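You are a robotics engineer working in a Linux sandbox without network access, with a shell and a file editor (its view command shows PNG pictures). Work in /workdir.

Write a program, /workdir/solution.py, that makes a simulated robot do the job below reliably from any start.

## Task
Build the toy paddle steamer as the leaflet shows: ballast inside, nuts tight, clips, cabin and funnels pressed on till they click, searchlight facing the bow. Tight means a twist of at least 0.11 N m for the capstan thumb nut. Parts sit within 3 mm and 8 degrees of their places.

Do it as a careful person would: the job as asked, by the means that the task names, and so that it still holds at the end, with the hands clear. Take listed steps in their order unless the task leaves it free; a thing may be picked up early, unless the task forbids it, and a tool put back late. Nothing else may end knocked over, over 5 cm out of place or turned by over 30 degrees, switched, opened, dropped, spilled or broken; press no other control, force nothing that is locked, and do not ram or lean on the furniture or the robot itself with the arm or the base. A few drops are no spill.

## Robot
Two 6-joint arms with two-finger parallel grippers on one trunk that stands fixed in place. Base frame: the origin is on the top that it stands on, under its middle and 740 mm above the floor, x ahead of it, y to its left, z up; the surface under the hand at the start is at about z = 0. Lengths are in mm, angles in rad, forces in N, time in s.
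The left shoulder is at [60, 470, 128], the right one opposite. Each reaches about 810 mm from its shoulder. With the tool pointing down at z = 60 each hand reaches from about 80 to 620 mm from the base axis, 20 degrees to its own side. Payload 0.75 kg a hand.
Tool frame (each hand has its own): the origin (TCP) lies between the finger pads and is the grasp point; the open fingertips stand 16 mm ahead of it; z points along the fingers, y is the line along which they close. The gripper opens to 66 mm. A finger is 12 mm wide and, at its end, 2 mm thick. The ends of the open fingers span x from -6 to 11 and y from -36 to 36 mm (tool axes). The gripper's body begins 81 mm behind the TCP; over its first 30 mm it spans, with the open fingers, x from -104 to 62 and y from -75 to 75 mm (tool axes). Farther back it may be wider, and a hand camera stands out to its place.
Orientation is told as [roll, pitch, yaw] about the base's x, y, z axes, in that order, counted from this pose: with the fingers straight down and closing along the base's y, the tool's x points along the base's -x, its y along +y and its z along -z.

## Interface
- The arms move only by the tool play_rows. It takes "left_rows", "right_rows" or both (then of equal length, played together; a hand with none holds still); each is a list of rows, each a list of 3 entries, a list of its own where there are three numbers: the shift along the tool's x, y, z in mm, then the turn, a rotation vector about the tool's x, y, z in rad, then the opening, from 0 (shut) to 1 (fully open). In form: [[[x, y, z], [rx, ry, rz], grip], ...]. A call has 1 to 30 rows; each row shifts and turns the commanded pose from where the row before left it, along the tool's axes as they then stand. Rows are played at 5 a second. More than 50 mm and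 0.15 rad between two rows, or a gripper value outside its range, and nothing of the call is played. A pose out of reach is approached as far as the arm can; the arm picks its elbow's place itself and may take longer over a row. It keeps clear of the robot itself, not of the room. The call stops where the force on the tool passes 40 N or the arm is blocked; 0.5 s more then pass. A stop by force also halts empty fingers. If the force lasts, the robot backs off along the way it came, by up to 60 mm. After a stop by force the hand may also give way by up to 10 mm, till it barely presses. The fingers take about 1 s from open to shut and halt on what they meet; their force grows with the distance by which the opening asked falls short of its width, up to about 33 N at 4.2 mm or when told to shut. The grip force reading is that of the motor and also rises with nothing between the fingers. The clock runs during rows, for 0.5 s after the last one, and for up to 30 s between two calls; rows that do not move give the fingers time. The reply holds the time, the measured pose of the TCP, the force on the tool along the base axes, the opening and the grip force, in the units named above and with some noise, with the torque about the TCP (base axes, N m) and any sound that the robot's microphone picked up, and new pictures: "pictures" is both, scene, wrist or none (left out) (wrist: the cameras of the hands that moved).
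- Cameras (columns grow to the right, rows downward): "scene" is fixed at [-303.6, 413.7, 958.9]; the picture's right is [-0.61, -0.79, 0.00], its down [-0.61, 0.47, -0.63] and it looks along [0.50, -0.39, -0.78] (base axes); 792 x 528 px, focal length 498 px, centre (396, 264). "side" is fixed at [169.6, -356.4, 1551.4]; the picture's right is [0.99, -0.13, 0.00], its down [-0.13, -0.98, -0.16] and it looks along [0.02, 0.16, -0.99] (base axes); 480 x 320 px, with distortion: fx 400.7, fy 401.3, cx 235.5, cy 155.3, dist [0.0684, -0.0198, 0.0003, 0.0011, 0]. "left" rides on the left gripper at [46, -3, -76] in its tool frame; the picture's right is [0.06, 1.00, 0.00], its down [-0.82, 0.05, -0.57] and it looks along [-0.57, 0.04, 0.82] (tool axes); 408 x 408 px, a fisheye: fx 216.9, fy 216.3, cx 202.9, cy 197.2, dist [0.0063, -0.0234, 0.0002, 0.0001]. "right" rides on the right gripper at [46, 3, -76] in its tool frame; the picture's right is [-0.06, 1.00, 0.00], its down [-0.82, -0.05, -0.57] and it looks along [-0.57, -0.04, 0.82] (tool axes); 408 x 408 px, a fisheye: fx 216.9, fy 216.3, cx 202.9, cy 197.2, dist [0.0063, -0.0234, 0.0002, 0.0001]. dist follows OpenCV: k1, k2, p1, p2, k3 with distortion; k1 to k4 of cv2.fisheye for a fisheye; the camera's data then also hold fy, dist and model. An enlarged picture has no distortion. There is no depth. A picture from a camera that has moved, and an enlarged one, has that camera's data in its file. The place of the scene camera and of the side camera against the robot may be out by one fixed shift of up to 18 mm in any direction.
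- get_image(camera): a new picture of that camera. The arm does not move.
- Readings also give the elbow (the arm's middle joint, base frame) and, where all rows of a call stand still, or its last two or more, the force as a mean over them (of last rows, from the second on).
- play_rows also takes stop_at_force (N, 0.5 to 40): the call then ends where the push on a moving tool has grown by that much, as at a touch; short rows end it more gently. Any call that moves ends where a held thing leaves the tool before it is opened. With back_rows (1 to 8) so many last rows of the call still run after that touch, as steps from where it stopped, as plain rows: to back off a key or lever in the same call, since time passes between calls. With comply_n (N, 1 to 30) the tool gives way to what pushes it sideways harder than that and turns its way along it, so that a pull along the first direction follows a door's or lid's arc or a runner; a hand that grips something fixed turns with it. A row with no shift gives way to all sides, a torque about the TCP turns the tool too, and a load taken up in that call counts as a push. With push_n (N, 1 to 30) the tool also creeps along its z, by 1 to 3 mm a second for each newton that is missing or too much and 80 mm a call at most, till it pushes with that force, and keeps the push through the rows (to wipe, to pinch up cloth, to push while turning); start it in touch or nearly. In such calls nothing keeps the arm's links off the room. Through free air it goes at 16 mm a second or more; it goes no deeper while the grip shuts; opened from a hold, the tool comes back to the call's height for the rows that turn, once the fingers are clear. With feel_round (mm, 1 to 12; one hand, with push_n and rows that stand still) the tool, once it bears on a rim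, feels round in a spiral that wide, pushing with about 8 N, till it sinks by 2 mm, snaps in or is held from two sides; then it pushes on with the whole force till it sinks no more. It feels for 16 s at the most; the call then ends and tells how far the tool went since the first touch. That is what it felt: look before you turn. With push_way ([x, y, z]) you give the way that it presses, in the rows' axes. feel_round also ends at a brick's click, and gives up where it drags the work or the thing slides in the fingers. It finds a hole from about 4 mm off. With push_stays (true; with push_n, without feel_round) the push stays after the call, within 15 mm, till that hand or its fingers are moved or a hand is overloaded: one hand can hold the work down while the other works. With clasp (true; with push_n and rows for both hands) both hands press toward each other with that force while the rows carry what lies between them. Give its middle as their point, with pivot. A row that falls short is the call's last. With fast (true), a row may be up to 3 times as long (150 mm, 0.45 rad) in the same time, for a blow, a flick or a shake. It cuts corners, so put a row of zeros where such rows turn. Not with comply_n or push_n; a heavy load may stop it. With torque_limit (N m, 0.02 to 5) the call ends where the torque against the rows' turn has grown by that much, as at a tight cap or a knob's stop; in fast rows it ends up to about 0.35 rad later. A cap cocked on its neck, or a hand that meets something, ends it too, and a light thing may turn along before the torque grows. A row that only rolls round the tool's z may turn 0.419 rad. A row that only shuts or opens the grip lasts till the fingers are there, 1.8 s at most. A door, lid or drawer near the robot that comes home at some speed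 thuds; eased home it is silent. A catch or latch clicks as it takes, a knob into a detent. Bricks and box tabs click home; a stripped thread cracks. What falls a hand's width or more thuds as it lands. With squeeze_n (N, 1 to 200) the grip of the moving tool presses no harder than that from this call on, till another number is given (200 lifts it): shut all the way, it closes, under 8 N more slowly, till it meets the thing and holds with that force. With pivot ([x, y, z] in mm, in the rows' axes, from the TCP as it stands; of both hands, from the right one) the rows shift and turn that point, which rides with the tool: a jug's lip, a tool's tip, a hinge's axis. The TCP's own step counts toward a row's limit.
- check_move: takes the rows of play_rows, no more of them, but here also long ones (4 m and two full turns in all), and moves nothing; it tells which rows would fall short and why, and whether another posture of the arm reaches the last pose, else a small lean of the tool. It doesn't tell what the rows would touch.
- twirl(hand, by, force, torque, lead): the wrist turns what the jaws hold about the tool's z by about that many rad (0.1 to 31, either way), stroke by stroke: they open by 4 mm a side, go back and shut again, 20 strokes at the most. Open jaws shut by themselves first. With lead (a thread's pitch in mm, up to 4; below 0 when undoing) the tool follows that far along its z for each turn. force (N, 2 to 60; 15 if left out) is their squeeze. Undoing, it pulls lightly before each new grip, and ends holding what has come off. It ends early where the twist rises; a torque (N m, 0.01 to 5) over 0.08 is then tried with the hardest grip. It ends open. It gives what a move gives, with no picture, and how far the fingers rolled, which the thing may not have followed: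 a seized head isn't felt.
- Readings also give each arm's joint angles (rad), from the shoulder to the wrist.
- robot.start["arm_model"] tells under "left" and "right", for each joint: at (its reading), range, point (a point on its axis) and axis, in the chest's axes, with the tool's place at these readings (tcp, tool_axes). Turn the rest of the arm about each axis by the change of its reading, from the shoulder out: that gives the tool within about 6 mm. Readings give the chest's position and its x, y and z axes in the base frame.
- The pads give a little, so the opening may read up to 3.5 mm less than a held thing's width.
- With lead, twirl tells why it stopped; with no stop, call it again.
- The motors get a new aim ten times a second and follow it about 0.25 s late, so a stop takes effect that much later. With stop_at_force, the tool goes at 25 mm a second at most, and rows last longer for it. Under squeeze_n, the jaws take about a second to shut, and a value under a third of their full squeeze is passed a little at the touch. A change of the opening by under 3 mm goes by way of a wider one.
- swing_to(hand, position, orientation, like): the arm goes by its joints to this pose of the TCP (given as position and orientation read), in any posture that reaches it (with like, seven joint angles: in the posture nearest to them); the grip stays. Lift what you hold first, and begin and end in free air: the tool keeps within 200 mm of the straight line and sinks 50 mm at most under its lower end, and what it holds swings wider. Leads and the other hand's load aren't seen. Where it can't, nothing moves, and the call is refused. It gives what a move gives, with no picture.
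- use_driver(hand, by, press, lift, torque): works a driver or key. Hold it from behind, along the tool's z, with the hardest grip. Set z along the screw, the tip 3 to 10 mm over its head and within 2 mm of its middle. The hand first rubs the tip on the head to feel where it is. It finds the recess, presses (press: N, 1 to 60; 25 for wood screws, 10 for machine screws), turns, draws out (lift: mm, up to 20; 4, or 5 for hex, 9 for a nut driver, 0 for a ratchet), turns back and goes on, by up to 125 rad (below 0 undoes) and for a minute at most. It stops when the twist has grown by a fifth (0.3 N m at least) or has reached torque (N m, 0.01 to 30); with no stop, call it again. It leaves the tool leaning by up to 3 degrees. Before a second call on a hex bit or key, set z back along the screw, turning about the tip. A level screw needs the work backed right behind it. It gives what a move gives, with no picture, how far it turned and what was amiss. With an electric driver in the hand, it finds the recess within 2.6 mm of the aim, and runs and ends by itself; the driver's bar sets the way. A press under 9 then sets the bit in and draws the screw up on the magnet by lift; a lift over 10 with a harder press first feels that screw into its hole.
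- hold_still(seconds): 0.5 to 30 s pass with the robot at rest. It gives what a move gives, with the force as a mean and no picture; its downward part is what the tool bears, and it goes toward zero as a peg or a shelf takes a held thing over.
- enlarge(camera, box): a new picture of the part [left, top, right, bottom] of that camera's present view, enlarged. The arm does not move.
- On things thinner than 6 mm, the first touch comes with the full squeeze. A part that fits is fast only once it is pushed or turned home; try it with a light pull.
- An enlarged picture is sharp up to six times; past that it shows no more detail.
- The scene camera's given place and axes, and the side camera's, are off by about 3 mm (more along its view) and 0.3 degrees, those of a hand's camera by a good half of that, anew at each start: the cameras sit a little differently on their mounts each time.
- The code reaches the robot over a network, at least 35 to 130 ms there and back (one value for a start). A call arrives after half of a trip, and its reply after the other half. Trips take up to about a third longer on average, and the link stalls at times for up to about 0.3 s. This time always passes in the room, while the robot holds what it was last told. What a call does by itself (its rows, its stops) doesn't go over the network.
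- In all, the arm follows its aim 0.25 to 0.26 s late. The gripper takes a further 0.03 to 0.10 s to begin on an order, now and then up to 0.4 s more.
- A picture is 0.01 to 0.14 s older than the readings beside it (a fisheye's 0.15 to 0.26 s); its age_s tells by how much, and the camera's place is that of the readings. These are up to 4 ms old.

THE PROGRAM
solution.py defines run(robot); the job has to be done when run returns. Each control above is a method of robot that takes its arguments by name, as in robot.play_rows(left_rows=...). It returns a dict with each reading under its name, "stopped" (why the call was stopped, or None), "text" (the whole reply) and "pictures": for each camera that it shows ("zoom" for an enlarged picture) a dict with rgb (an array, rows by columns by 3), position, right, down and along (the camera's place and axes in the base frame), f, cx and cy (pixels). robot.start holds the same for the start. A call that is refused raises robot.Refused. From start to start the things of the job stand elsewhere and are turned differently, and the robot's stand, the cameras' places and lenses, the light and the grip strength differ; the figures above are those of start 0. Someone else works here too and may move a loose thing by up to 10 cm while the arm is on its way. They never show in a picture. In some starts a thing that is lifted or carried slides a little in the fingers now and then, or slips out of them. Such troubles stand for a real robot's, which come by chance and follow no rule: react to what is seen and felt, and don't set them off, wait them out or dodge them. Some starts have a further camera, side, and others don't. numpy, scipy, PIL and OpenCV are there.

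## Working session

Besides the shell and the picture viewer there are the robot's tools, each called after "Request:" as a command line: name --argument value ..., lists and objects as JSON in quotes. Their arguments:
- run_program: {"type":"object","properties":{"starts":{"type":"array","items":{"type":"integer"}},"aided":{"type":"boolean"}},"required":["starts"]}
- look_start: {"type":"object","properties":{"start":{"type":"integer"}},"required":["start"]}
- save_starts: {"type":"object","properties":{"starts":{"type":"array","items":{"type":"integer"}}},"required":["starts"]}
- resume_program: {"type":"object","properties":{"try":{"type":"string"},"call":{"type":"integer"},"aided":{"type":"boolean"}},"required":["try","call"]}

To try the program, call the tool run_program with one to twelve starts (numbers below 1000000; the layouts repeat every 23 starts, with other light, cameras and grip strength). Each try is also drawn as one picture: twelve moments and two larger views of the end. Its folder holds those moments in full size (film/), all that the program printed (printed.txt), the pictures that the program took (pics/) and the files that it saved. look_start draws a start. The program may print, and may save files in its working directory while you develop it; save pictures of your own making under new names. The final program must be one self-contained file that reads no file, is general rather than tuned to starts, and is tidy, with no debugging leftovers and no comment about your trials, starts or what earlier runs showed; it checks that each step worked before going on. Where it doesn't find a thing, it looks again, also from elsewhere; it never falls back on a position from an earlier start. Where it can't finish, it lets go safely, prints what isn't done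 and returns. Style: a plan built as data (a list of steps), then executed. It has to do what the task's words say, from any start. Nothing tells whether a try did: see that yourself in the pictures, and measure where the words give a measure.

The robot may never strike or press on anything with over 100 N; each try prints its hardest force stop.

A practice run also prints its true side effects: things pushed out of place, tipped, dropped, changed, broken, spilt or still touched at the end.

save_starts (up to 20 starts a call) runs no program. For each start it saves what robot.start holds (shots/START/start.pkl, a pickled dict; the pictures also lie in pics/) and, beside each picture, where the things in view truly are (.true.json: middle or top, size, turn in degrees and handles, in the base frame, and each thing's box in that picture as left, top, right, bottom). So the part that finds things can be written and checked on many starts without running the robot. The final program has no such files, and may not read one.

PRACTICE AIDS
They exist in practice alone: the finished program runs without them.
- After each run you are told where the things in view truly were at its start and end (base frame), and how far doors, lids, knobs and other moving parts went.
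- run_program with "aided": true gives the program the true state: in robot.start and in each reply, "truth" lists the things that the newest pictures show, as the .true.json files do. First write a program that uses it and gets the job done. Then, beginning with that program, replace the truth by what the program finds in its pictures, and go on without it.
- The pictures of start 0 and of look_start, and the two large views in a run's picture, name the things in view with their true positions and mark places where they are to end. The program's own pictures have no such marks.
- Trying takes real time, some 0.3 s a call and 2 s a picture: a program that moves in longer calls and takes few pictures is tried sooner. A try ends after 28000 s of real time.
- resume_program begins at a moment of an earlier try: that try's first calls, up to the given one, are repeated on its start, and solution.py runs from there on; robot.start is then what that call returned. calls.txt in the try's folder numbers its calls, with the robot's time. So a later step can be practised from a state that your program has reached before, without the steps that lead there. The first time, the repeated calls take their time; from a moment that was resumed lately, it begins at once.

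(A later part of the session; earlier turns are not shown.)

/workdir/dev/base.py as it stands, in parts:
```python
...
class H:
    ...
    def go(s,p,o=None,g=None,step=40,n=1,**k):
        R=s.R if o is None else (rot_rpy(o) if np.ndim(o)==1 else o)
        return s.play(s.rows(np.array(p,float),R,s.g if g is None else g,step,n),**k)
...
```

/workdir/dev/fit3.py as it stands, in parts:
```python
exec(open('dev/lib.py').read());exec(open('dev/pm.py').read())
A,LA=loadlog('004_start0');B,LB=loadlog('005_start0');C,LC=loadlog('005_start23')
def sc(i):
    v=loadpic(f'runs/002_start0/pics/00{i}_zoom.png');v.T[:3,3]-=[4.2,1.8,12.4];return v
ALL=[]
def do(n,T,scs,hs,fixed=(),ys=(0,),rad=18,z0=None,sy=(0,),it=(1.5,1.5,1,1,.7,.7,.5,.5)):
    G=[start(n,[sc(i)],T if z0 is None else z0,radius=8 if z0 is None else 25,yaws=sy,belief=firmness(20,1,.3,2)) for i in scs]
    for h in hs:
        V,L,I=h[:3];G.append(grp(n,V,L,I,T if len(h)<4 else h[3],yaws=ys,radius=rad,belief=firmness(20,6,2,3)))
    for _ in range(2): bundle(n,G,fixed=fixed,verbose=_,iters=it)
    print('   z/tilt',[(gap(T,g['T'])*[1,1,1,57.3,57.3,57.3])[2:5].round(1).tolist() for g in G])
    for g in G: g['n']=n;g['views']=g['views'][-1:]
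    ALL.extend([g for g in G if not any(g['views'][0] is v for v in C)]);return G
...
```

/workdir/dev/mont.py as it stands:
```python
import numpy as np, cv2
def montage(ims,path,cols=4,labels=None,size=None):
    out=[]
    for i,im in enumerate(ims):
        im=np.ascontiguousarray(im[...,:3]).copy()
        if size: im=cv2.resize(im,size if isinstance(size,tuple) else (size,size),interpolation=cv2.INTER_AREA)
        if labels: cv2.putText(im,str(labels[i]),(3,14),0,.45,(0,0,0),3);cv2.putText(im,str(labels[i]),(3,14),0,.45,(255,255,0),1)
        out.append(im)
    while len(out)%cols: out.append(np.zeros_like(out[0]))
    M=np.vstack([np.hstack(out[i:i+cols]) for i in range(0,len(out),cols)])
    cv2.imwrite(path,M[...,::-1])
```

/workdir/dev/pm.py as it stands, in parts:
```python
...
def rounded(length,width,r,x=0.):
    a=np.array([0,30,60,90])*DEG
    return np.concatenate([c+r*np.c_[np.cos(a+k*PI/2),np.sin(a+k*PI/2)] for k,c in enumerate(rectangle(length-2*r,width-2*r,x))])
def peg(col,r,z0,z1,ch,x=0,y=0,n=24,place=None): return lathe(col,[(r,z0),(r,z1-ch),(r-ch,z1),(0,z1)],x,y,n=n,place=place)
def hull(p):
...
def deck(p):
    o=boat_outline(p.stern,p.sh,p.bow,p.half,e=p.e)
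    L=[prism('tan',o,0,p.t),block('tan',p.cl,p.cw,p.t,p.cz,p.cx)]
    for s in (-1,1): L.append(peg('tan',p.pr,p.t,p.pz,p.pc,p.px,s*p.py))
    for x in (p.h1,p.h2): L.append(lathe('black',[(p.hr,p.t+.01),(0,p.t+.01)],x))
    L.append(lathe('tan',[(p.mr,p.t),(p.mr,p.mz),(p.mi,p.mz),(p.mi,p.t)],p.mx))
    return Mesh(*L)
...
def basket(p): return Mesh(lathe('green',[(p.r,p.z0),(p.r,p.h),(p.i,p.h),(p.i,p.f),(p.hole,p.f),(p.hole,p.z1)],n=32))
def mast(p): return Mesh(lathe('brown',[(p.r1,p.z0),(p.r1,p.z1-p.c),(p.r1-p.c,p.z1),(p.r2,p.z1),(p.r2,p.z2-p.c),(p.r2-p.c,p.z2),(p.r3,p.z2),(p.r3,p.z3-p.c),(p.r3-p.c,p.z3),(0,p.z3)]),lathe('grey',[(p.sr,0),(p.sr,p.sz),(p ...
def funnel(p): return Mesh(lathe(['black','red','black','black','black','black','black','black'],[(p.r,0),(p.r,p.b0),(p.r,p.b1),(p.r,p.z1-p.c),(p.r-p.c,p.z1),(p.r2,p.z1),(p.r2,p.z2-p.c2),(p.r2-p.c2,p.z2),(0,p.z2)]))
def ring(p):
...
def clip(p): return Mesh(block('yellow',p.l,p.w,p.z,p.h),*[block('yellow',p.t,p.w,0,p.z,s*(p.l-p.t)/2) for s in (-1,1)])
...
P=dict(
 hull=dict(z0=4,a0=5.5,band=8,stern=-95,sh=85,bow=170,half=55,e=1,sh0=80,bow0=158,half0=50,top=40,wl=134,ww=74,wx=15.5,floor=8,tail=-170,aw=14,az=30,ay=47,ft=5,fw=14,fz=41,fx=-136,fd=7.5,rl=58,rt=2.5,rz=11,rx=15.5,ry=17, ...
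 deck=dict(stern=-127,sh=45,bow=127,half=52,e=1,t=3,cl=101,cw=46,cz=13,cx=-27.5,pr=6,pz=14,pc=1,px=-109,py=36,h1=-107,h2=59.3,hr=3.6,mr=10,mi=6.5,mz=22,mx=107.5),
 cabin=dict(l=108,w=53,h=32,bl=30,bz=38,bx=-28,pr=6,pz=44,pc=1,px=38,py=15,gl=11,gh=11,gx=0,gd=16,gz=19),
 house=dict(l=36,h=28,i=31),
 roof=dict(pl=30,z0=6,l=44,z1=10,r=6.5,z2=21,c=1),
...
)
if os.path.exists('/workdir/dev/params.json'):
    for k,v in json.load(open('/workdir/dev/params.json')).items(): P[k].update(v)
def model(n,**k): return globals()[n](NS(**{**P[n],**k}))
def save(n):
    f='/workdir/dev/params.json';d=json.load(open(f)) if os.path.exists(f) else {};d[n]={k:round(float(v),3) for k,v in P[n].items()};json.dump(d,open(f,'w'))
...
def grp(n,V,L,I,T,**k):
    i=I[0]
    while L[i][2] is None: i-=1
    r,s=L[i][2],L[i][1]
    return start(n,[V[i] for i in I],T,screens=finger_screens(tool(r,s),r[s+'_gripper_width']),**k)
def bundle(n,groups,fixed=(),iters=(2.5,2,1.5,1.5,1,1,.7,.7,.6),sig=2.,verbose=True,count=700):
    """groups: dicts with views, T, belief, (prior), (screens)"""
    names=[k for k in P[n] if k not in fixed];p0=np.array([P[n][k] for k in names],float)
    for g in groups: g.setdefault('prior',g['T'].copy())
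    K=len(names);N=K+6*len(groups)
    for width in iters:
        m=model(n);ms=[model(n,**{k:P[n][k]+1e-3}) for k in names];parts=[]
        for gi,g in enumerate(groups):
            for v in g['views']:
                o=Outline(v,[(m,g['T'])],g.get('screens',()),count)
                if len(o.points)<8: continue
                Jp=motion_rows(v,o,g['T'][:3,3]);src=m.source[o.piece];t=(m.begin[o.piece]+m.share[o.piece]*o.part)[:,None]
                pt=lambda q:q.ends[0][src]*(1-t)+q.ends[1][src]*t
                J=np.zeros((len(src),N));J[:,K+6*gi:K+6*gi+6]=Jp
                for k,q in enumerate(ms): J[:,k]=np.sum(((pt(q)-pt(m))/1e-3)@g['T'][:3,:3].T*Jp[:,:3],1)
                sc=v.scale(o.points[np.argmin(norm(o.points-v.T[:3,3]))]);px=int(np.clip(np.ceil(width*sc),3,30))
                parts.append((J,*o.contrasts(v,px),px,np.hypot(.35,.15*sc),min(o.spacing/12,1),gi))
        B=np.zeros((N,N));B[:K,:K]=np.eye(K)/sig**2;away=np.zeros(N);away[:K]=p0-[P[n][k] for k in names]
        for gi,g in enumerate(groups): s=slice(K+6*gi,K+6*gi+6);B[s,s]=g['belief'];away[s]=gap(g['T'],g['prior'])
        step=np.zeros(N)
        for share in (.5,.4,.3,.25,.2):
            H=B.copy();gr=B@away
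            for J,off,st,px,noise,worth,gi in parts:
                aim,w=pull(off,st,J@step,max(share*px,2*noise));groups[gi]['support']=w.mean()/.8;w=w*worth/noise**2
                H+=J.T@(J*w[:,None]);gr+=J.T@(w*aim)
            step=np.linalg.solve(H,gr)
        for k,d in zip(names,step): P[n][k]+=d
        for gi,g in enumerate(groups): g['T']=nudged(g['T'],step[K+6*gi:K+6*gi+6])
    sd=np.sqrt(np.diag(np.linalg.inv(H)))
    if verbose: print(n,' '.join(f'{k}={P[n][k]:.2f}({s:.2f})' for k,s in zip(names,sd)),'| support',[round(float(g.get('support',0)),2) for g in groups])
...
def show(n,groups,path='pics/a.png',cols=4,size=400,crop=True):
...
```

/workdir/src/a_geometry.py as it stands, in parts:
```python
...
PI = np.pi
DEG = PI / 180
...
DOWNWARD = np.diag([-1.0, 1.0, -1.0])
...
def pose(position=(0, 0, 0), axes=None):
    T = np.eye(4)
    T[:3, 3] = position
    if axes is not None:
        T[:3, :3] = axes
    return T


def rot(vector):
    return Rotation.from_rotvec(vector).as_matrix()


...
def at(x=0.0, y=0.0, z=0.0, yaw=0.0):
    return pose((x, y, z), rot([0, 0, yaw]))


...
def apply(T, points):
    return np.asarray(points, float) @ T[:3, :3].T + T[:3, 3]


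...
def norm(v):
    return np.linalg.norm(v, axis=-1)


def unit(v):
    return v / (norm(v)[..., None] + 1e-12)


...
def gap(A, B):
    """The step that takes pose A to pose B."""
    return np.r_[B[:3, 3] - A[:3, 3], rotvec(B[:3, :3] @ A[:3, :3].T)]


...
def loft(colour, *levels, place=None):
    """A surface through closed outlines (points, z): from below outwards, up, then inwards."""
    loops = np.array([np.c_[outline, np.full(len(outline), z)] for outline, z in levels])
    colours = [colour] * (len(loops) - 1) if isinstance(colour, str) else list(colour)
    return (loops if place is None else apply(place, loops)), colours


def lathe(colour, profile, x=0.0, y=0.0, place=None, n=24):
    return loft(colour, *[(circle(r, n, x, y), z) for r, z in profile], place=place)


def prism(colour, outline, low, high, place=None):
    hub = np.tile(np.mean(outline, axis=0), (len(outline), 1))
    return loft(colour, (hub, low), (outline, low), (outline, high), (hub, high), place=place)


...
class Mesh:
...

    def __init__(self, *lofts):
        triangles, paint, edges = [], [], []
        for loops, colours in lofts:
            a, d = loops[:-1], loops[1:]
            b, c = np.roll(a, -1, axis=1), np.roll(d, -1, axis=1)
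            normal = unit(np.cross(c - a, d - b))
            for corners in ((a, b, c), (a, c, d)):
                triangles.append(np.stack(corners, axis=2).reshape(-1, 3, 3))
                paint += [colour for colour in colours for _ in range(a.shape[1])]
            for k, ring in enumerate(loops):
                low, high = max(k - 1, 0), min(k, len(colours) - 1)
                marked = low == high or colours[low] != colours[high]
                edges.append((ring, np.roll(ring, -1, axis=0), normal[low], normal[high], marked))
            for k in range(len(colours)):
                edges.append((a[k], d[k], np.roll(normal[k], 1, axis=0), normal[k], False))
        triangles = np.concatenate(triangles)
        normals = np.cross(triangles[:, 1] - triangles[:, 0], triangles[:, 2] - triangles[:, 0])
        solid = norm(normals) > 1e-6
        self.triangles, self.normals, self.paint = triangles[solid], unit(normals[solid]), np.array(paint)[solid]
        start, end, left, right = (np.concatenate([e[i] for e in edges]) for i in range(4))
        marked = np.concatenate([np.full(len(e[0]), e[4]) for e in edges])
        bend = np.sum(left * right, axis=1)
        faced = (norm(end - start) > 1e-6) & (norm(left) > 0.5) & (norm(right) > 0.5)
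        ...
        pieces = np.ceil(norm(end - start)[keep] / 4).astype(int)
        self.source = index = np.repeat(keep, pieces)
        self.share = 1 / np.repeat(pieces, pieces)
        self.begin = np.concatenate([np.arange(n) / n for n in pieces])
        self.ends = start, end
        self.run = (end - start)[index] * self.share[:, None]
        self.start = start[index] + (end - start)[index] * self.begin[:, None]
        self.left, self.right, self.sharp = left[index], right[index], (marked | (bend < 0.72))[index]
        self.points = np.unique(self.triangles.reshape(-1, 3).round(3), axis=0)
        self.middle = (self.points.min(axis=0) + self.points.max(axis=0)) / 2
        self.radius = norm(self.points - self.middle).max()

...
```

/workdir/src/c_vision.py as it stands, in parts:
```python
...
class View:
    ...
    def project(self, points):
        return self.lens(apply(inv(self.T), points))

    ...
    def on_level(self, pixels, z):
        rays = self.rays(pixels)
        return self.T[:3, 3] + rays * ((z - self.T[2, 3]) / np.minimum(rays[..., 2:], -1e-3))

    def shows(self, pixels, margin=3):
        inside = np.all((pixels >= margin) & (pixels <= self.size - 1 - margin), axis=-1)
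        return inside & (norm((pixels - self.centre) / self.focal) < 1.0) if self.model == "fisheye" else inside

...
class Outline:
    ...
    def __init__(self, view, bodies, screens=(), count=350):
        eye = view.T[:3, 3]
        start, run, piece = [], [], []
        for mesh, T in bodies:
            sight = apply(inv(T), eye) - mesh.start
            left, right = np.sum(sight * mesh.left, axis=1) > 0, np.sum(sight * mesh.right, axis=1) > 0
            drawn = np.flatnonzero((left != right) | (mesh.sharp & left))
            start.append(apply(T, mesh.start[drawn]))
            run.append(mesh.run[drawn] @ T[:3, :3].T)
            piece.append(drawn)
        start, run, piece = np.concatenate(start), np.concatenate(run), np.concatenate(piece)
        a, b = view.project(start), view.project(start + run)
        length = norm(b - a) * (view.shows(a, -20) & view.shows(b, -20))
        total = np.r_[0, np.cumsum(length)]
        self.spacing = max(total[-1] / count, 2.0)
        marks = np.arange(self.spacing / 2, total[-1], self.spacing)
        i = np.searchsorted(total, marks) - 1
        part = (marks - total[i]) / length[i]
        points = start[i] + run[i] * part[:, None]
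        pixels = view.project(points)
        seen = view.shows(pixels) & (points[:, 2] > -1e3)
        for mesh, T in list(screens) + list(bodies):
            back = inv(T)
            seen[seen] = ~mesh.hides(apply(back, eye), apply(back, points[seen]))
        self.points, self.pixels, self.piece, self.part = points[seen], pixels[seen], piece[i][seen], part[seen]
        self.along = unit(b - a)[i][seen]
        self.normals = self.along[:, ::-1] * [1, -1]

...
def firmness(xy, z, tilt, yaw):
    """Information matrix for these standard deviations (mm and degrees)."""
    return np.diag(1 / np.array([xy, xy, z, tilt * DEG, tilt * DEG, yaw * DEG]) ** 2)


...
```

View /workdir/pics/a.png

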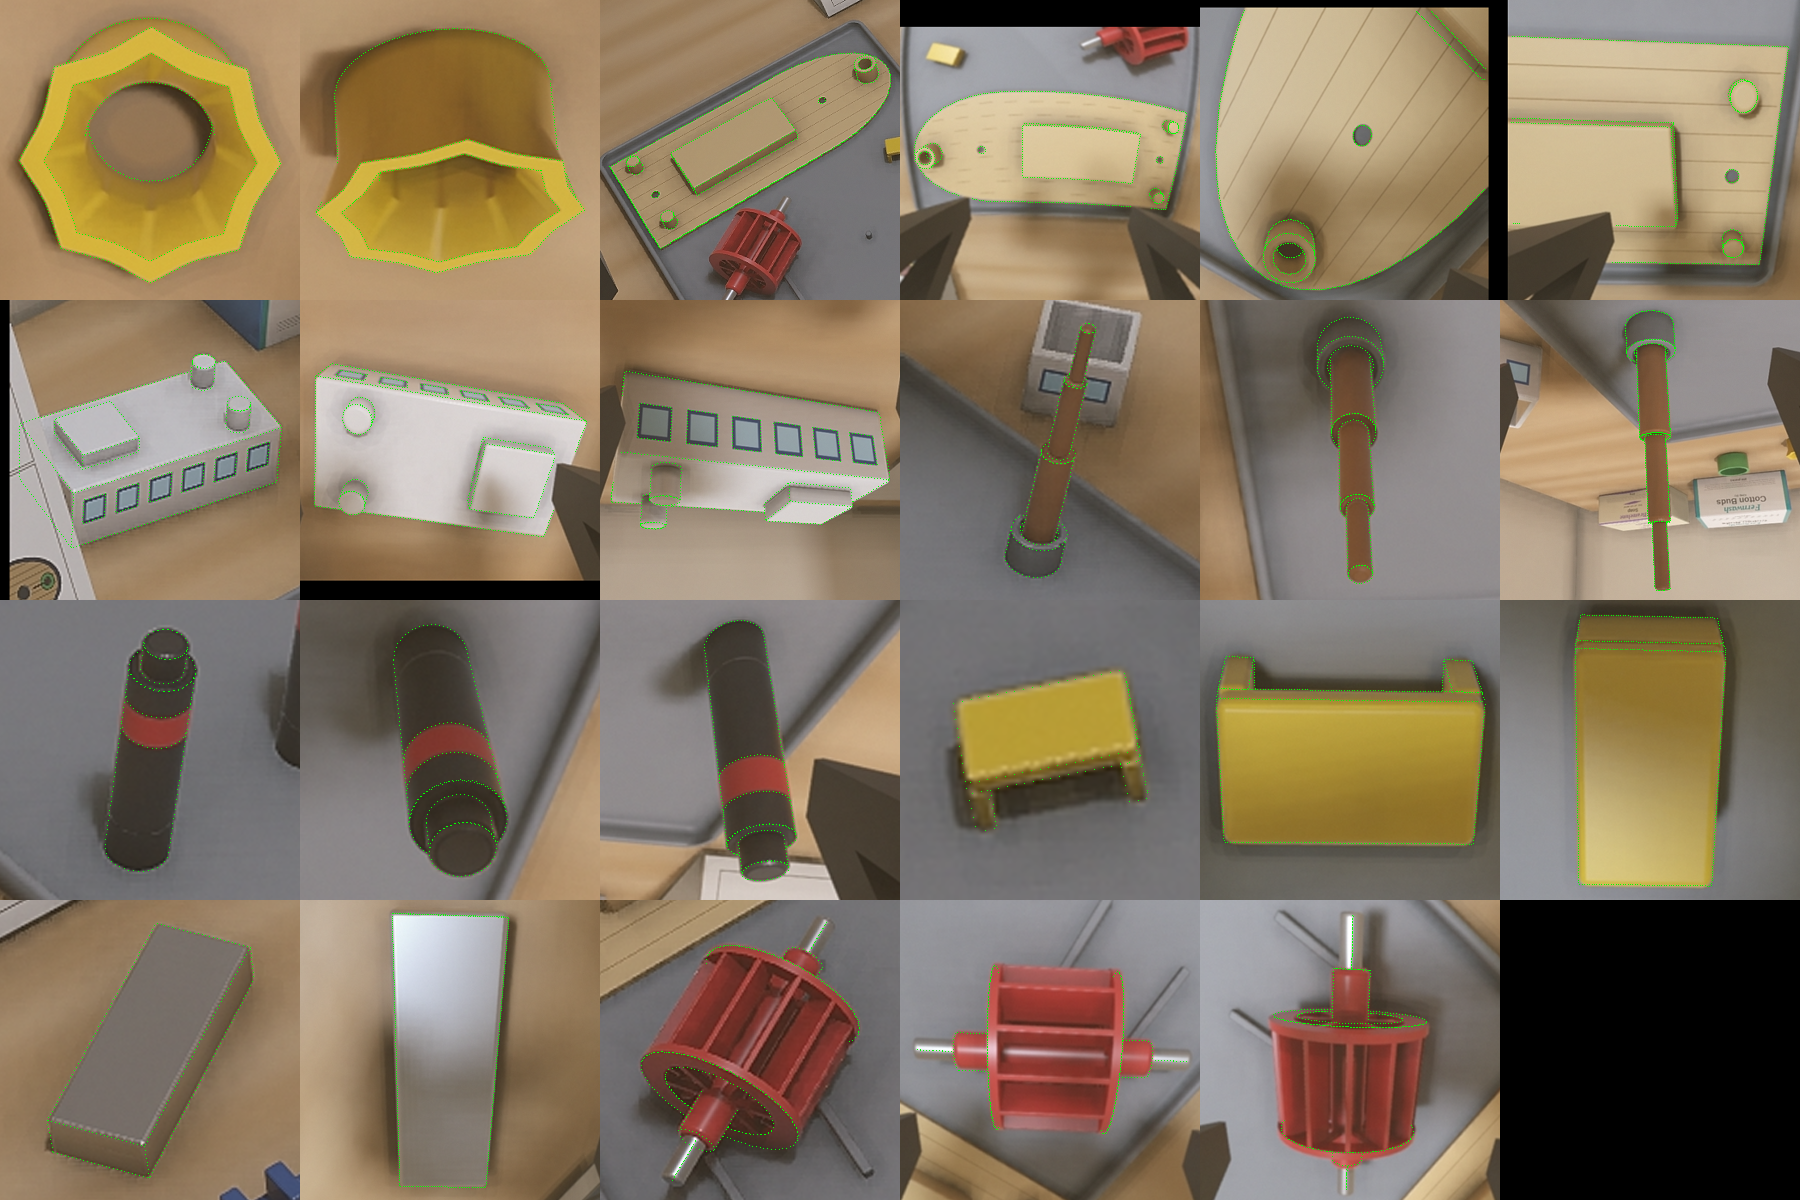

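```bash
cd /workdir; python3 - <<'EOF'
s=open('src/a_geometry.py').read()
s=s.replace("def __init__(self, *lofts):\n        triangles","def __init__(self, *lofts, rounding=0.0):\n        self.rounding = rounding\n        triangles")
s=s.replace("edges.append((a[k], d[k], np.roll(normal[k], 1, axis=0), normal[k], False))","edges.append((a[k], d[k], normal[k], np.roll(normal[k], 1, axis=0), False))")
s=s.replace("        self.points = np.unique(","""        convex = (np.sum(np.cross(left, right) * (end - start), axis=1) < 0) & (bend < 0.72) & (bend > -0.5)
        self.core = (-(left + right) / np.maximum(1 + bend, 0.5)[:, None] * convex[:, None])[index]
        self.points = np.unique(""")
open('src/a_geometry.py','w').write(s)
s=open('src/c_vision.py').read()
s=s.replace("start, run, piece = [], [], []","start, run, piece, dent, rounding = [], [], [], [], []")
s=s.replace("""            piece.append(drawn)
        start, run, piece = np.concatenate(start), np.concatenate(run), np.concatenate(piece)""","""            piece.append(drawn)
            core = mesh.core[drawn]
            flank = unit(np.cross(sight[drawn], mesh.run[drawn]))
            flank *= -np.sign(np.sum(flank * core, axis=1))[:, None]
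            dent.append((core + np.where((left != right)[drawn, None], flank, -unit(core))) @ T[:3, :3].T)
            rounding.append(np.full((len(drawn), 1), mesh.rounding))
        start, run, piece, dent, rounding = (np.concatenate(v) for v in (start, run, piece, dent, rounding))""")
s=s.replace("""        pixels = view.project(points)
        seen = view.shows(pixels) & (points[:, 2] > -1e3)""","""        rounded = points + dent[i] * rounding[i]
        pixels = view.project(rounded)
        seen = view.shows(pixels)""")
s=s.replace("self.points, self.pixels, self.piece, self.part = points[seen], pixels[seen], piece[i][seen], part[seen]","self.points, self.pixels = rounded[seen], pixels[seen]\n        self.piece, self.part, self.dent = piece[i][seen], part[seen], dent[i][seen]")
open('src/c_vision.py','w').write(s)
s=open('dev/pm.py').read()
s=s.replace("def model(n,**k): return globals()[n](NS(**{**P[n],**k}))","for _n in P: P[_n].setdefault('rho',.6)\ndef model(n,**k):\n    p=NS(**{**P[n],**k});m=globals()[n](p);m.rounding=p.rho;return m")
s=s.replace("(pt(q)-pt(m))/1e-3)@g['T'][:3,:3].T*Jp[:,:3],1)","(pt(q)-pt(m))/1e-3)@g['T'][:3,:3].T*Jp[:,:3],1) if names[k]!='rho' else np.sum(o.dent*Jp[:,:3],1)")
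s=s.replace("return lathe(col,[(r,z0),(r,z1-ch),(r-ch,z1),(0,z1)],x,y,n=n,place=place)","return lathe(col,[(r,z0),(r,z1),(0,z1)],x,y,n=n,place=place)")
s=s.replace("[(p.r1,p.z0),(p.r1,p.z1-p.c),(p.r1-p.c,p.z1),(p.r2,p.z1),(p.r2,p.z2-p.c),(p.r2-p.c,p.z2),(p.r3,p.z2),(p.r3,p.z3-p.c),(p.r3-p.c,p.z3),(0,p.z3)]","[(p.r1,p.z0),(p.r1,p.z1),(p.r2,p.z1),(p.r2,p.z2),(p.r3,p.z2),(p.r3,p.z3),(0,p.z3)]")
s=s.replace("['black','red','black','black','black','black','black','black'],[(p.r,0),(p.r,p.b0),(p.r,p.b1),(p.r,p.z1-p.c),(p.r-p.c,p.z1),(p.r2,p.z1),(p.r2,p.z2-p.c2),(p.r2-p.c2,p.z2),(0,p.z2)]","['black','red','black','black','black','black'],[(p.r,0),(p.r,p.b0),(p.r,p.b1),(p.r,p.z1),(p.r2,p.z1),(p.r2,p.z2),(0,p.z2)]")
s=s.replace("L=[prism('tan',o,0,p.t),","L=[loft('tan',(o,p.t),(o*0,p.t)),")
open('dev/pm.py','w').write(s)
import json
d=json.load(open('dev/params.json'));d['wheel'].update(y0=21,y1=24,ra=4,R=29);d['clip'].update(h=16,z=12.5);d['ballast'].update(h=16)
k=d['deck'];k['t']=4
for a in ('cz','pz','mz'): k[a]+=3.5
json.dump(d,open('dev/params.json','w'))
EOF
cat > dev/fit5.py <<'EOF'
__name__='x';exec(open('dev/fit3.py').read())
do('basket',at(540,-507),[8],[(A,LA,[5]),(B,LB,[8]),(C,LC,[8])],fixed=('r','h'))
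do('house',at(400,-594,0,-145*DEG),[8],[(A,LA,[7]),(C,LC,[10])],fixed=('l','h'))
do('roof',at(249,-512,4,83*DEG),[8],[(A,LA,[11]),(B,LB,[16]),(C,LC,[16])],fixed=('l','z2','pl','c'))
do('pennant',at(279,-422,4,176*DEG)@at(12),[8],[(A,LA,[13]),(B,LB,[18]),(C,LC,[18])],fixed=('r','t'))
do('light',at(131,-44,0,170*DEG),[6],[(A,LA,[19]),(B,LB,[24]),(C,LC,[24])])
do('crown',at(383,-176,0,-23*DEG),[6],[(A,LA,[3],at(522,-451,0,-162*DEG)),(B,LB,[6]),(C,LC,[6])],fixed=('h',))
do('deck',at(390,263,4,-PI/2),[7],[(A,LA,[32]),(A,LA,[34,35]),(A,LA,[36,37])],fixed=('stern','t','pc'))
v=sc(8);c=v.on_level([98,88],32)
do('cabin',at(c[0],c[1],0,-100*DEG),[8],[(B,LB,[1]),(B,LB,[3]),(C,LC,[1]),(C,LC,[3])],ys=range(-12,13,3),sy=range(-12,13,3),fixed=('pc',))
do('mast',at(340,-509,4),[8],[(A,LA,[9]),(B,LB,[12,13,14]),(C,LC,[12,13,14])],fixed=('z3','z0','c'))
f=v.on_level([252,316],4)
do('funnel',at(f[0],f[1],4),[8],[(A,LA,[17]),(B,LB,[22]),(C,LC,[22])],fixed=('c','c2'))
ALL.clear()
do('clip',at(297,175,4,65*DEG),[7],[(A,LA,[43]),(A,LA,[45])],fixed=('l','h'))
do('ballast',at(410,42,0,124*DEG),[6],[(A,LA,[49])],fixed=('l','h'))
do('wheel',at(270,329,4,33*DEG),[7],[(A,LA,[39]),(A,LA,[41])],fixed=('ra','y0'))
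T=at(275,-75,0,-PI/2);ys=range(-6,7,2)
G=[start('hull',[sc(6)],T,belief=firmness(20,1,.3,2))]+[grp('hull',V,L,I,T@at(yaw=-.01),yaws=ys,radius=18) for V,L,I in [(A,LA,(20,21)),(A,LA,(22,)),(A,LA,(26,27)),(A,LA,(28,29,30,31)),(B,LB,(25,26,27)),(C,LC,(25,26,27))]]
for _ in range(2): bundle('hull',G,fixed=('bow','tail','band','top','rt'),verbose=_)
for n in 'hull basket house roof pennant ring light crown deck cabin mast funnel clip ballast wheel'.split(): save(n)
show(None,ALL,cols=4,size=300)
n=cv2.imread('pics/a.png');z=[cv2.resize(x[...,::-1],(300,300),interpolation=cv2.INTER_CUBIC) for x in (sc(7).rgb[450:525,600:675],A[47].rgb[200:380,150:330],B[32].rgb[240:330,240:330],B[44].rgb[150:230,60:140])]
cv2.imwrite('pics/a.png',np.vstack([n,np.clip(np.hstack(z)*1.6,0,255).astype(np.uint8)]))
EOF
python3 dev/fit5.py | grep -v z/tilt | sed 's/([0-9.]*)//g;s/| support.*//'
```

```text
basket z0=1.80 z1=4.55 i=11.27 f=3.62 hole=4.38 rho=-0.25 
house i=29.05 rho=1.57 
roof z0=5.87 z1=11.21 r=7.10 rho=2.99 
pennant h=17.46 i=2.96 f0=2.36 f1=16.53 l=28.91 f2=9.70 rho=-0.27 
light x0=-10.27 r0=3.89 r1=8.35 x1=-5.16 x2=8.10 r2=9.45 x3=10.43 r3=8.47 z=20.84 r=10.25 h=10.56 rb=10.31 h2=13.47 rho=-0.22 
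crown r=10.36 z1=13.63 R=12.79 Ri=10.45 ri=6.88 z2=10.23 k1=0.92 k2=0.88 rho=-0.54 
deck sh=44.78 bow=126.93 half=52.32 e=1.06 cl=98.92 cw=45.66 cz=15.20 cx=-28.82 pr=5.41 pz=15.81 px=-109.08 py=35.05 h1=-106.92 h2=57.81 hr=3.37 mr=9.99 mi=6.66 mz=20.70 mx=107.04 rho=-1.38 
cabin l=107.74 w=54.79 h=32.60 bl=29.55 bz=40.85 bx=-27.92 pr=5.40 pz=45.14 px=35.94 py=16.93 gl=11.20 gh=13.55 gx=-0.19 gd=16.86 gz=19.73 rho=1.37 
mast r1=5.88 z1=49.99 r2=3.87 z2=81.86 r3=2.50 sr=10.04 sz=13.22 si=7.09 rho=-0.28 
funnel r=8.61 b0=45.25 b1=56.02 z1=65.45 r2=5.60 z2=73.78 rho=-0.78 
clip w=16.17 z=12.42 t=3.17 rho=0.63 
ballast w=30.55 rho=2.11 
wheel y1=23.21 Ri=21.08 R=29.16 yh=36.10 rh=6.95 ya=55.10 rho=-2.15 
hull z0=7.21 a0=5.55 stern=-95.22 sh=80.62 half=55.13 e=1.02 sh0=78.53 bow0=162.50 half0=53.52 wl=134.00 ww=74.14 wx=15.09 floor=7.53 aw=15.54 az=31.31 ay=47.06 ft=5.36 fw=13.55 fz=42.65 fx=-135.51 fd=7.42 rl=59.92 rz=8.80 rx=14.85 ry=17.29 rw=23.10 rd=42.01 s1=-68.28 s2=98.37 sr=2.88 sz=57.33 rho=0.08 
```

View /workdir/pics/a.png

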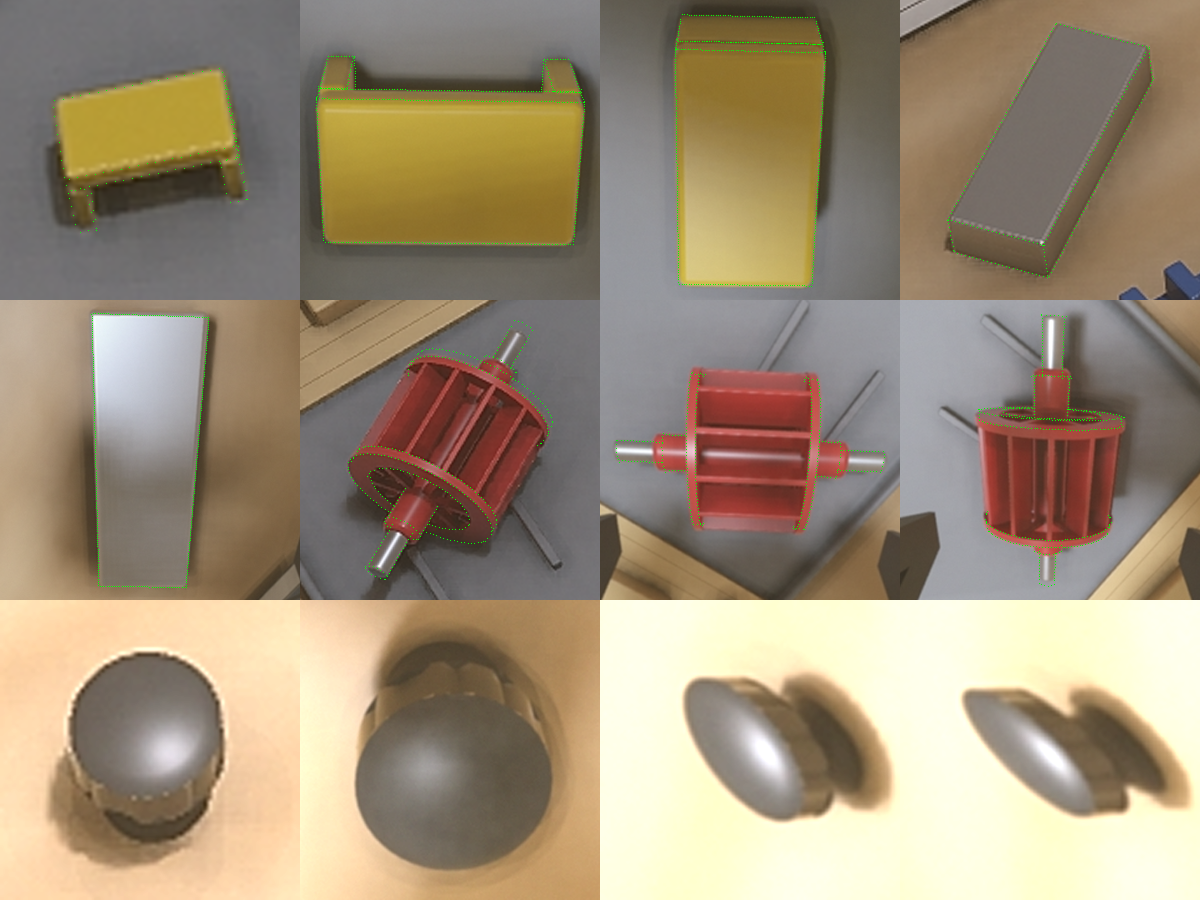

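```bash
cd /workdir
cat > dev/kin.py <<'EOF'
class Chain:
    def __init__(self, model, chest):
        used = [i for i, axis in enumerate(model["axis"]) if norm(np.array(axis)) > 0.5]
        self.used = used
        self.axes = unit(np.array(model["axis"])[used] @ chest[:3, :3].T)
        self.points = apply(chest, np.array(model["point"])[used])
        self.rest = np.array(model["at"])[used]
        self.limits = np.array(model["range"])[used]
        self.tool = chest @ pose(model["tcp"], Rotation.from_matrix(np.array(model["tool_axes"]).T).as_matrix())
    def forward(self, q):
        T, axes, points = np.eye(4), [], []
        for axis, point, R in zip(self.axes, self.points, rot(self.axes * (q - self.rest)[:, None])):
            axes.append(T[:3, :3] @ axis)
            points.append(apply(T, point))
            T = T @ pose(point - R @ point, R)
        T = T @ self.tool
        return T, np.c_[np.cross(axes, T[:3, 3] - np.array(points)), axes].T
    def solve(self, T, q):
        for _ in range(30):
            now, J = self.forward(q)
            miss = gap(now, T)
            if norm(miss[:3]) + 100*norm(miss[3:]) < 0.01: break
            step = np.linalg.solve(J, miss)
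            q = q + step / max(1, np.abs(step).max() / 0.4)
        return q
def chain_of(s,side): return Chain(s['arm_model'][side],pose(s['chest position'],np.array(s['chest axes']).T))
def tool(r,s): return pose(r[s+'_position'],Rotation.from_euler('xyz',r[s+'_orientation']).as_matrix()@DOWNWARD)
EOF
cat src/a_geometry.py dev/kin.py dev/base.py > solution.py; cat >> solution.py <<'EOF'
def run(robot):
    log=[];rng=np.random.default_rng(1);t0=time.time()
    hull=[t for t in robot.start['truth'] if 'hull' in t['name']][0]
    B=at(hull['centre'][0],hull['centre'][1],0,hull['yaw']*DEG)
    hs={s:H(robot,s) for s in ('left','right')}
    def rec(h,tag,pic=None): log.append((tag,h.side,{k:v for k,v in h.last.items() if k not in('pictures','truth')},pic,pose(h.p,h.R)))
    for s,h in hs.items():
        sg=1 if s=='left' else -1
        h.go([h.p[0],h.p[1],max(h.p[2],250)]);h.go([300,400*sg,250])
    for s,h in hs.items():
        sg=1 if s=='left' else -1;ch=chain_of(robot.start,s)
        for i in range(13):
            p=apply(B,[rng.uniform(-120,120),rng.uniform(-30,30),rng.uniform(95,150)])
            p[0]=min(p[0],360)
            o=[0,0,-sg*.8+[0,.8,1.5,.4,-.7,-1.4][i%6]]
            if i>=9:o[0],o[1]=rng.uniform(-.3,.3,2)
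            h.go(p,o,step=48);h.go(p);rec(h,'pic',robot.get_image(camera=s)['pictures'][s])
            if i%4==0:
                q=ch.solve(pose(h.p,h.R),np.array(h.last[s+'_joint angles'])[ch.used])
                for d in (1,-1):
                    T=ch.forward(q+d*np.array([.02,.035,.035,.06,.06,.06])*[1,1,-1,1,1,1])[0]
                    h.go(T[:3,3],T[:3,:3],n=2);rec(h,'band')
                    h.go(h.p);rec(h,'pic',robot.get_image(camera=s)['pictures'][s])
        u,v=project(robot.start['pictures']['scene'],h.p+[0,0,80])[0]
        rec(h,'hand',robot.enlarge(camera='scene',box=[int(u-90),int(v-70),int(u+90),int(v+70)])['pictures']['zoom'])
        h.go([h.p[0],h.p[1],250]);h.go([300,400*sg,250],[0,0,0])
    pickle.dump(log,open('log.pkl','wb'));pickle.dump({k:v for k,v in robot.start.items()},open('start.pkl','wb'));print('real',time.time()-t0)
EOF
```

```text
(no output)
```

Request:
run_program --starts '[0,1,4,7,9,13]' --aided true

```text
start 0: the program ran to its end; ended at 124 s after 136 calls; force stops 0; side effects: none; picture: runs/006_start0/film.png
truly, at the start (base frame, mm): toy boat hull middle [275.0, -75.0, 29.0], turned -90.0 degrees; ballast weight middle [410.0, 42.0, 8.0], turned 124.0 degrees; paddle wheel middle [270.0, 329.0, 33.0], turned 33.0 degrees; boat deck middle [390.0, 263.0, 15.0], turned -90.0 degrees; life ring middle [200.0, -317.0, 15.0], turned -90.0 degrees; life ring middle [200.0, -381.0, 15.0], turned -90.0 degrees; wheelhouse middle [400.0, -594.0, 14.0], turned -145.0 degrees; wheelhouse roof middle [249.0, -512.0, 15.0], turned 83.0 degrees; searchlight middle [131.0, -44.0, 16.0], turned 170.0 degrees; funnel crown middle [522.0, -451.0, 7.0], turned -162.0 degrees; funnel crown middle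 [383.0, -176.0, 7.0], turned -23.0 degrees; mast middle [340.0, -509.0, 56.0], turned -90.0 degrees; lookout basket middle [540.0, -507.0, 7.0], turned 8.0 degrees; pennant middle [279.0, -422.0, 13.0], turned 176.0 degrees; bearing clip middle [297.0, 175.0, 12.0], turned 65.0 degrees; bearing clip middle [72.0, 133.0, 8.0], turned -103.0 degrees
truly, at the end (base frame, mm): toy boat hull middle [275.0, -75.0, 29.0], turned -90.0 degrees; ballast weight middle [410.0, 42.0, 8.0], turned 124.0 degrees; paddle wheel middle [270.0, 329.0, 33.0], turned 33.0 degrees; boat deck middle [390.0, 263.0, 15.0], turned -90.0 degrees; life ring middle [200.0, -317.0, 15.0], turned -90.0 degrees; life ring middle [200.0, -381.0, 15.0], turned -90.0 degrees; wheelhouse middle [400.0, -594.0, 14.0], turned -145.0 degrees; wheelhouse roof middle [249.0, -512.0, 15.0], turned 83.0 degrees; searchlight middle [131.0, -44.0, 16.0], turned 170.0 degrees; funnel crown middle [522.0, -451.0, 7.0], turned -162.0 degrees; funnel crown middle [383.0, -176.0, 7.0], turned -23.0 degrees; mast middle [340.0, -509.0, 56.0], turned -90.0 degrees; lookout basket middle [540.0, -507.0, 7.0], turned 8.0 degrees; pennant middle [279.0, -422.0, 13.0], turned 176.0 degrees; bearing clip middle [297.0, 175.0, 12.0], turned 65.0 degrees; bearing clip middle [72.0, 133.0, 8.0], turned -103.0 degrees
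real 225.04209113121033

start 1: the program ran to its end; ended at 121 s after 136 calls; force stops 0; side effects: none; picture: runs/006_start1/film.png
truly, at the start (base frame, mm): toy boat hull middle [318.0, 21.0, 29.0], turned -89.0 degrees; ballast weight middle [264.0, 302.0, 12.0], turned 160.0 degrees; paddle wheel middle [116.0, 178.0, 29.0], turned -149.0 degrees; boat deck middle [440.0, 363.0, 15.0], turned -90.0 degrees; life ring middle [250.0, -217.0, 15.0], turned -90.0 degrees; life ring middle [250.0, -281.0, 15.0], turned -90.0 degrees; wheelhouse middle [427.0, -112.0, 14.0], turned -125.0 degrees; wheelhouse roof middle [456.0, -389.0, 15.0], turned -54.0 degrees; searchlight middle [560.0, -273.0, 16.0], turned 15.0 degrees; funnel crown middle [428.0, 19.0, 7.0], turned 174.0 degrees; funnel crown middle [147.0, -117.0, 7.0], turned -54.0 degrees; mast middle [390.0, -409.0, 56.0], turned -90.0 degrees; lookout basket middle [559.0, -428.0, 7.0], turned -95.0 degrees; pennant middle [86.0, -217.0, 9.0], turned -82.0 degrees; bearing clip middle [112.0, -18.0, 8.0], turned -36.0 degrees; bearing clip middle [577.0, 306.0, 8.0], turned -71.0 degrees
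truly, at the end (base frame, mm): toy boat hull middle [318.0, 21.0, 29.0], turned -89.0 degrees; ballast weight middle [264.0, 302.0, 12.0], turned 160.0 degrees; paddle wheel middle [116.0, 178.0, 29.0], turned -149.0 degrees; boat deck middle [440.0, 363.0, 15.0], turned -90.0 degrees; life ring middle [250.0, -217.0, 15.0], turned -90.0 degrees; life ring middle [250.0, -281.0, 15.0], turned -90.0 degrees; wheelhouse middle [427.0, -112.0, 14.0], turned -125.0 degrees; wheelhouse roof middle [456.0, -389.0, 15.0], turned -54.0 degrees; searchlight middle [560.0, -273.0, 16.0], turned 15.0 degrees; funnel crown middle [428.0, 19.0, 7.0], turned 174.0 degrees; funnel crown middle [147.0, -117.0, 7.0], turned -54.0 degrees; mast middle [390.0, -409.0, 56.0], turned -90.0 degrees; lookout basket middle [559.0, -428.0, 7.0], turned -95.0 degrees; pennant middle [86.0, -217.0, 9.0], turned -82.0 degrees; bearing clip middle [112.0, -18.0, 8.0], turned -36.0 degrees; bearing clip middle [577.0, 306.0, 8.0], turned -71.0 degrees
real 206.6436870098114

start 4: the program ran to its end; ended at 120 s after 136 calls; force stops 0; side effects: none; picture: runs/006_start4/film.png
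truly, at the start (base frame, mm): toy boat hull middle [269.0, -32.0, 29.0], turned -89.0 degrees; ballast weight middle [113.0, 257.0, 8.0], turned -174.0 degrees; paddle wheel middle [237.0, 388.0, 33.0], turned -90.0 degrees; boat deck middle [390.0, 313.0, 15.0], turned -90.0 degrees; life ring middle [200.0, -267.0, 15.0], turned -90.0 degrees; life ring middle [200.0, -331.0, 15.0], turned -90.0 degrees; wheelhouse middle [581.0, -370.0, 14.0], turned 54.0 degrees; wheelhouse roof middle [32.0, -313.0, 11.0], turned -4.0 degrees; searchlight middle [483.0, -415.0, 16.0], turned -70.0 degrees; funnel crown middle [430.0, -405.0, 11.0], turned -65.0 degrees; funnel crown middle [599.0, -306.0, 7.0], turned -24.0 degrees; mast middle [340.0, -459.0, 56.0], turned -90.0 degrees; lookout basket middle [140.0, -174.0, 7.0], turned 146.0 degrees; pennant middle [258.0, -538.0, 9.0], turned 118.0 degrees; bearing clip middle [270.0, 307.0, 12.0], turned -12.0 degrees; bearing clip middle [398.0, -106.0, 8.0], turned -40.0 degrees
truly, at the end (base frame, mm): toy boat hull middle [269.0, -32.0, 29.0], turned -89.0 degrees; ballast weight middle [113.0, 257.0, 8.0], turned -174.0 degrees; paddle wheel middle [237.0, 388.0, 33.0], turned -90.0 degrees; boat deck middle [390.0, 313.0, 15.0], turned -90.0 degrees; life ring middle [200.0, -267.0, 15.0], turned -90.0 degrees; life ring middle [200.0, -331.0, 15.0], turned -90.0 degrees; wheelhouse middle [581.0, -370.0, 14.0], turned 54.0 degrees; wheelhouse roof middle [32.0, -313.0, 11.0], turned -4.0 degrees; searchlight middle [483.0, -415.0, 16.0], turned -70.0 degrees; funnel crown middle [430.0, -405.0, 11.0], turned -65.0 degrees; funnel crown middle [599.0, -306.0, 7.0], turned -24.0 degrees; mast middle [340.0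, -459.0, 56.0], turned -90.0 degrees; lookout basket middle [140.0, -174.0, 7.0], turned 146.0 degrees; pennant middle [258.0, -538.0, 9.0], turned 118.0 degrees; bearing clip middle [270.0, 307.0, 12.0], turned -12.0 degrees; bearing clip middle [398.0, -106.0, 8.0], turned -40.0 degrees
real 211.74076008796692

start 7: the program ran to its end; ended at 123 s after 136 calls; force stops 0; side effects: none; picture: runs/006_start7/film.png
truly, at the start (base frame, mm): toy boat hull middle [255.0, -77.0, 29.0], turned 80.0 degrees; ballast weight middle [381.0, 59.0, 8.0], turned 78.0 degrees; paddle wheel middle [287.0, 338.0, 33.0], turned -90.0 degrees; boat deck middle [440.0, 263.0, 15.0], turned -90.0 degrees; life ring middle [250.0, -317.0, 15.0], turned -90.0 degrees; life ring middle [250.0, -381.0, 15.0], turned -90.0 degrees; wheelhouse middle [588.0, -336.0, 14.0], turned -43.0 degrees; wheelhouse roof middle [568.0, -483.0, 11.0], turned -146.0 degrees; searchlight middle [482.0, -491.0, 20.0], turned -84.0 degrees; funnel crown middle [377.0, -63.0, 7.0], turned -110.0 degrees; funnel crown middle [305.0, -425.0, 11.0], turned 5.0 degrees; mast middle [390.0, -509.0, 56.0], turned -90.0 degrees; lookout basket middle [335.0, -331.0, 11.0], turned 158.0 degrees; pennant middle [220.0, -443.0, 14.0], turned 16.0 degrees; bearing clip middle [130.0, 203.0, 8.0], turned -45.0 degrees; bearing clip middle [458.0, 47.0, 8.0], turned -46.0 degrees
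truly, at the end (base frame, mm): toy boat hull middle [255.0, -77.0, 29.0], turned 80.0 degrees; ballast weight middle [381.0, 59.0, 8.0], turned 78.0 degrees; paddle wheel middle [287.0, 338.0, 33.0], turned -90.0 degrees; boat deck middle [440.0, 263.0, 15.0], turned -90.0 degrees; life ring middle [250.0, -317.0, 15.0], turned -90.0 degrees; life ring middle [250.0, -381.0, 15.0], turned -90.0 degrees; wheelhouse middle [588.0, -336.0, 14.0], turned -43.0 degrees; wheelhouse roof middle [568.0, -483.0, 11.0], turned -146.0 degrees; searchlight middle [482.0, -491.0, 20.0], turned -84.0 degrees; funnel crown middle [377.0, -63.0, 7.0], turned -110.0 degrees; funnel crown middle [305.0, -425.0, 11.0], turned 5.0 degrees; mast middle [390.0, -509.0, 56.0], turned -90.0 degrees; lookout basket middle [335.0, -331.0, 11.0], turned 158.0 degrees; pennant middle [220.0, -443.0, 14.0], turned 16.0 degrees; bearing clip middle [130.0, 203.0, 8.0], turned -45.0 degrees; bearing clip middle [458.0, 47.0, 8.0], turned -46.0 degrees
real 216.02450323104858

start 9: the program ran to its end; ended at 127 s after 136 calls; force stops 0; side effects: none; picture: runs/006_start9/film.png
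truly, at the start (base frame, mm): toy boat hull middle [325.0, 75.0, 29.0], turned -90.0 degrees; ballast weight middle [540.0, 363.0, 8.0], turned -121.0 degrees; paddle wheel middle [324.0, 502.0, 33.0], turned -7.0 degrees; boat deck middle [440.0, 413.0, 15.0], turned -90.0 degrees; life ring middle [250.0, -167.0, 15.0], turned -90.0 degrees; life ring middle [250.0, -231.0, 15.0], turned -90.0 degrees; wheelhouse middle [594.0, -342.0, 14.0], turned -76.0 degrees; wheelhouse roof middle [241.0, -302.0, 15.0], turned -17.0 degrees; searchlight middle [225.0, -89.0, 16.0], turned -133.0 degrees; funnel crown middle [228.0, 64.0, 7.0], turned 138.0 degrees; funnel crown middle [485.0, -239.0, 11.0], turned 128.0 degrees; mast middle [390.0, -359.0, 56.0], turned -90.0 degrees; lookout basket middle [145.0, -59.0, 7.0], turned -75.0 degrees; pennant middle [151.0, -210.0, 9.0], turned -178.0 degrees; bearing clip middle [185.0, 165.0, 8.0], turned 171.0 degrees; bearing clip middle [341.0, 397.0, 12.0], turned -80.0 degrees
truly, at the end (base frame, mm): toy boat hull middle [325.0, 75.0, 29.0], turned -90.0 degrees; ballast weight middle [540.0, 363.0, 8.0], turned -121.0 degrees; paddle wheel middle [324.0, 502.0, 33.0], turned -7.0 degrees; boat deck middle [440.0, 413.0, 15.0], turned -90.0 degrees; life ring middle [250.0, -167.0, 15.0], turned -90.0 degrees; life ring middle [250.0, -231.0, 15.0], turned -90.0 degrees; wheelhouse middle [594.0, -342.0, 14.0], turned -76.0 degrees; wheelhouse roof middle [241.0, -302.0, 15.0], turned -17.0 degrees; searchlight middle [225.0, -89.0, 16.0], turned -133.0 degrees; funnel crown middle [228.0, 64.0, 7.0], turned 138.0 degrees; funnel crown middle [485.0, -239.0, 11.0], turned 128.0 degrees; mast middle [390.0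, -359.0, 56.0], turned -90.0 degrees; lookout basket middle [145.0, -59.0, 7.0], turned -75.0 degrees; pennant middle [151.0, -210.0, 9.0], turned -178.0 degrees; bearing clip middle [185.0, 165.0, 8.0], turned 171.0 degrees; bearing clip middle [341.0, 397.0, 12.0], turned -80.0 degrees
real 214.14473724365234

start 13: the program ran to its end; ended at 122 s after 136 calls; force stops 0; side effects: none; picture: runs/006_start13/film.png
truly, at the start (base frame, mm): toy boat hull middle [334.0, 94.0, 29.0], turned 1.0 degrees; ballast weight middle [169.0, 265.0, 8.0], turned 64.0 degrees; paddle wheel middle [232.0, 498.0, 33.0], turned -60.0 degrees; boat deck middle [429.0, 431.0, 15.0], turned -88.0 degrees; life ring middle [250.0, -167.0, 15.0], turned -90.0 degrees; life ring middle [250.0, -231.0, 15.0], turned -90.0 degrees; wheelhouse middle [417.0, -283.0, 18.0], turned 163.0 degrees; wheelhouse roof middle [564.0, -293.0, 11.0], turned 165.0 degrees; searchlight middle [539.0, -390.0, 16.0], turned 169.0 degrees; funnel crown middle [343.0, -258.0, 11.0], turned 137.0 degrees; funnel crown middle [473.0, -172.0, 11.0], turned 134.0 degrees; mast middle [390.0, -359.0, 56.0], turned -90.0 degrees; lookout basket middle [318.0, -114.0, 7.0], turned 143.0 degrees; pennant middle [105.0, -131.0, 9.0], turned -46.0 degrees; bearing clip middle [294.0, 393.0, 12.0], turned 55.0 degrees; bearing clip middle [611.0, 334.0, 8.0], turned 122.0 degrees
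truly, at the end (base frame, mm): toy boat hull middle [334.0, 94.0, 29.0], turned 1.0 degrees; ballast weight middle [169.0, 265.0, 8.0], turned 64.0 degrees; paddle wheel middle [232.0, 498.0, 33.0], turned -60.0 degrees; boat deck middle [429.0, 431.0, 15.0], turned -88.0 degrees; life ring middle [250.0, -167.0, 15.0], turned -90.0 degrees; life ring middle [250.0, -231.0, 15.0], turned -90.0 degrees; wheelhouse middle [417.0, -283.0, 18.0], turned 163.0 degrees; wheelhouse roof middle [564.0, -293.0, 11.0], turned 165.0 degrees; searchlight middle [539.0, -390.0, 16.0], turned 169.0 degrees; funnel crown middle [343.0, -258.0, 11.0], turned 137.0 degrees; funnel crown middle [473.0, -172.0, 11.0], turned 134.0 degrees; mast middle [390.0, -359.0, 56.0], turned -90.0 degrees; lookout basket middle [318.0, -114.0, 7.0], turned 143.0 degrees; pennant middle [105.0, -131.0, 9.0], turned -46.0 degrees; bearing clip middle [294.0, 393.0, 12.0], turned 55.0 degrees; bearing clip middle [611.0, 334.0, 8.0], turned 122.0 degrees
real 186.943199634552
```

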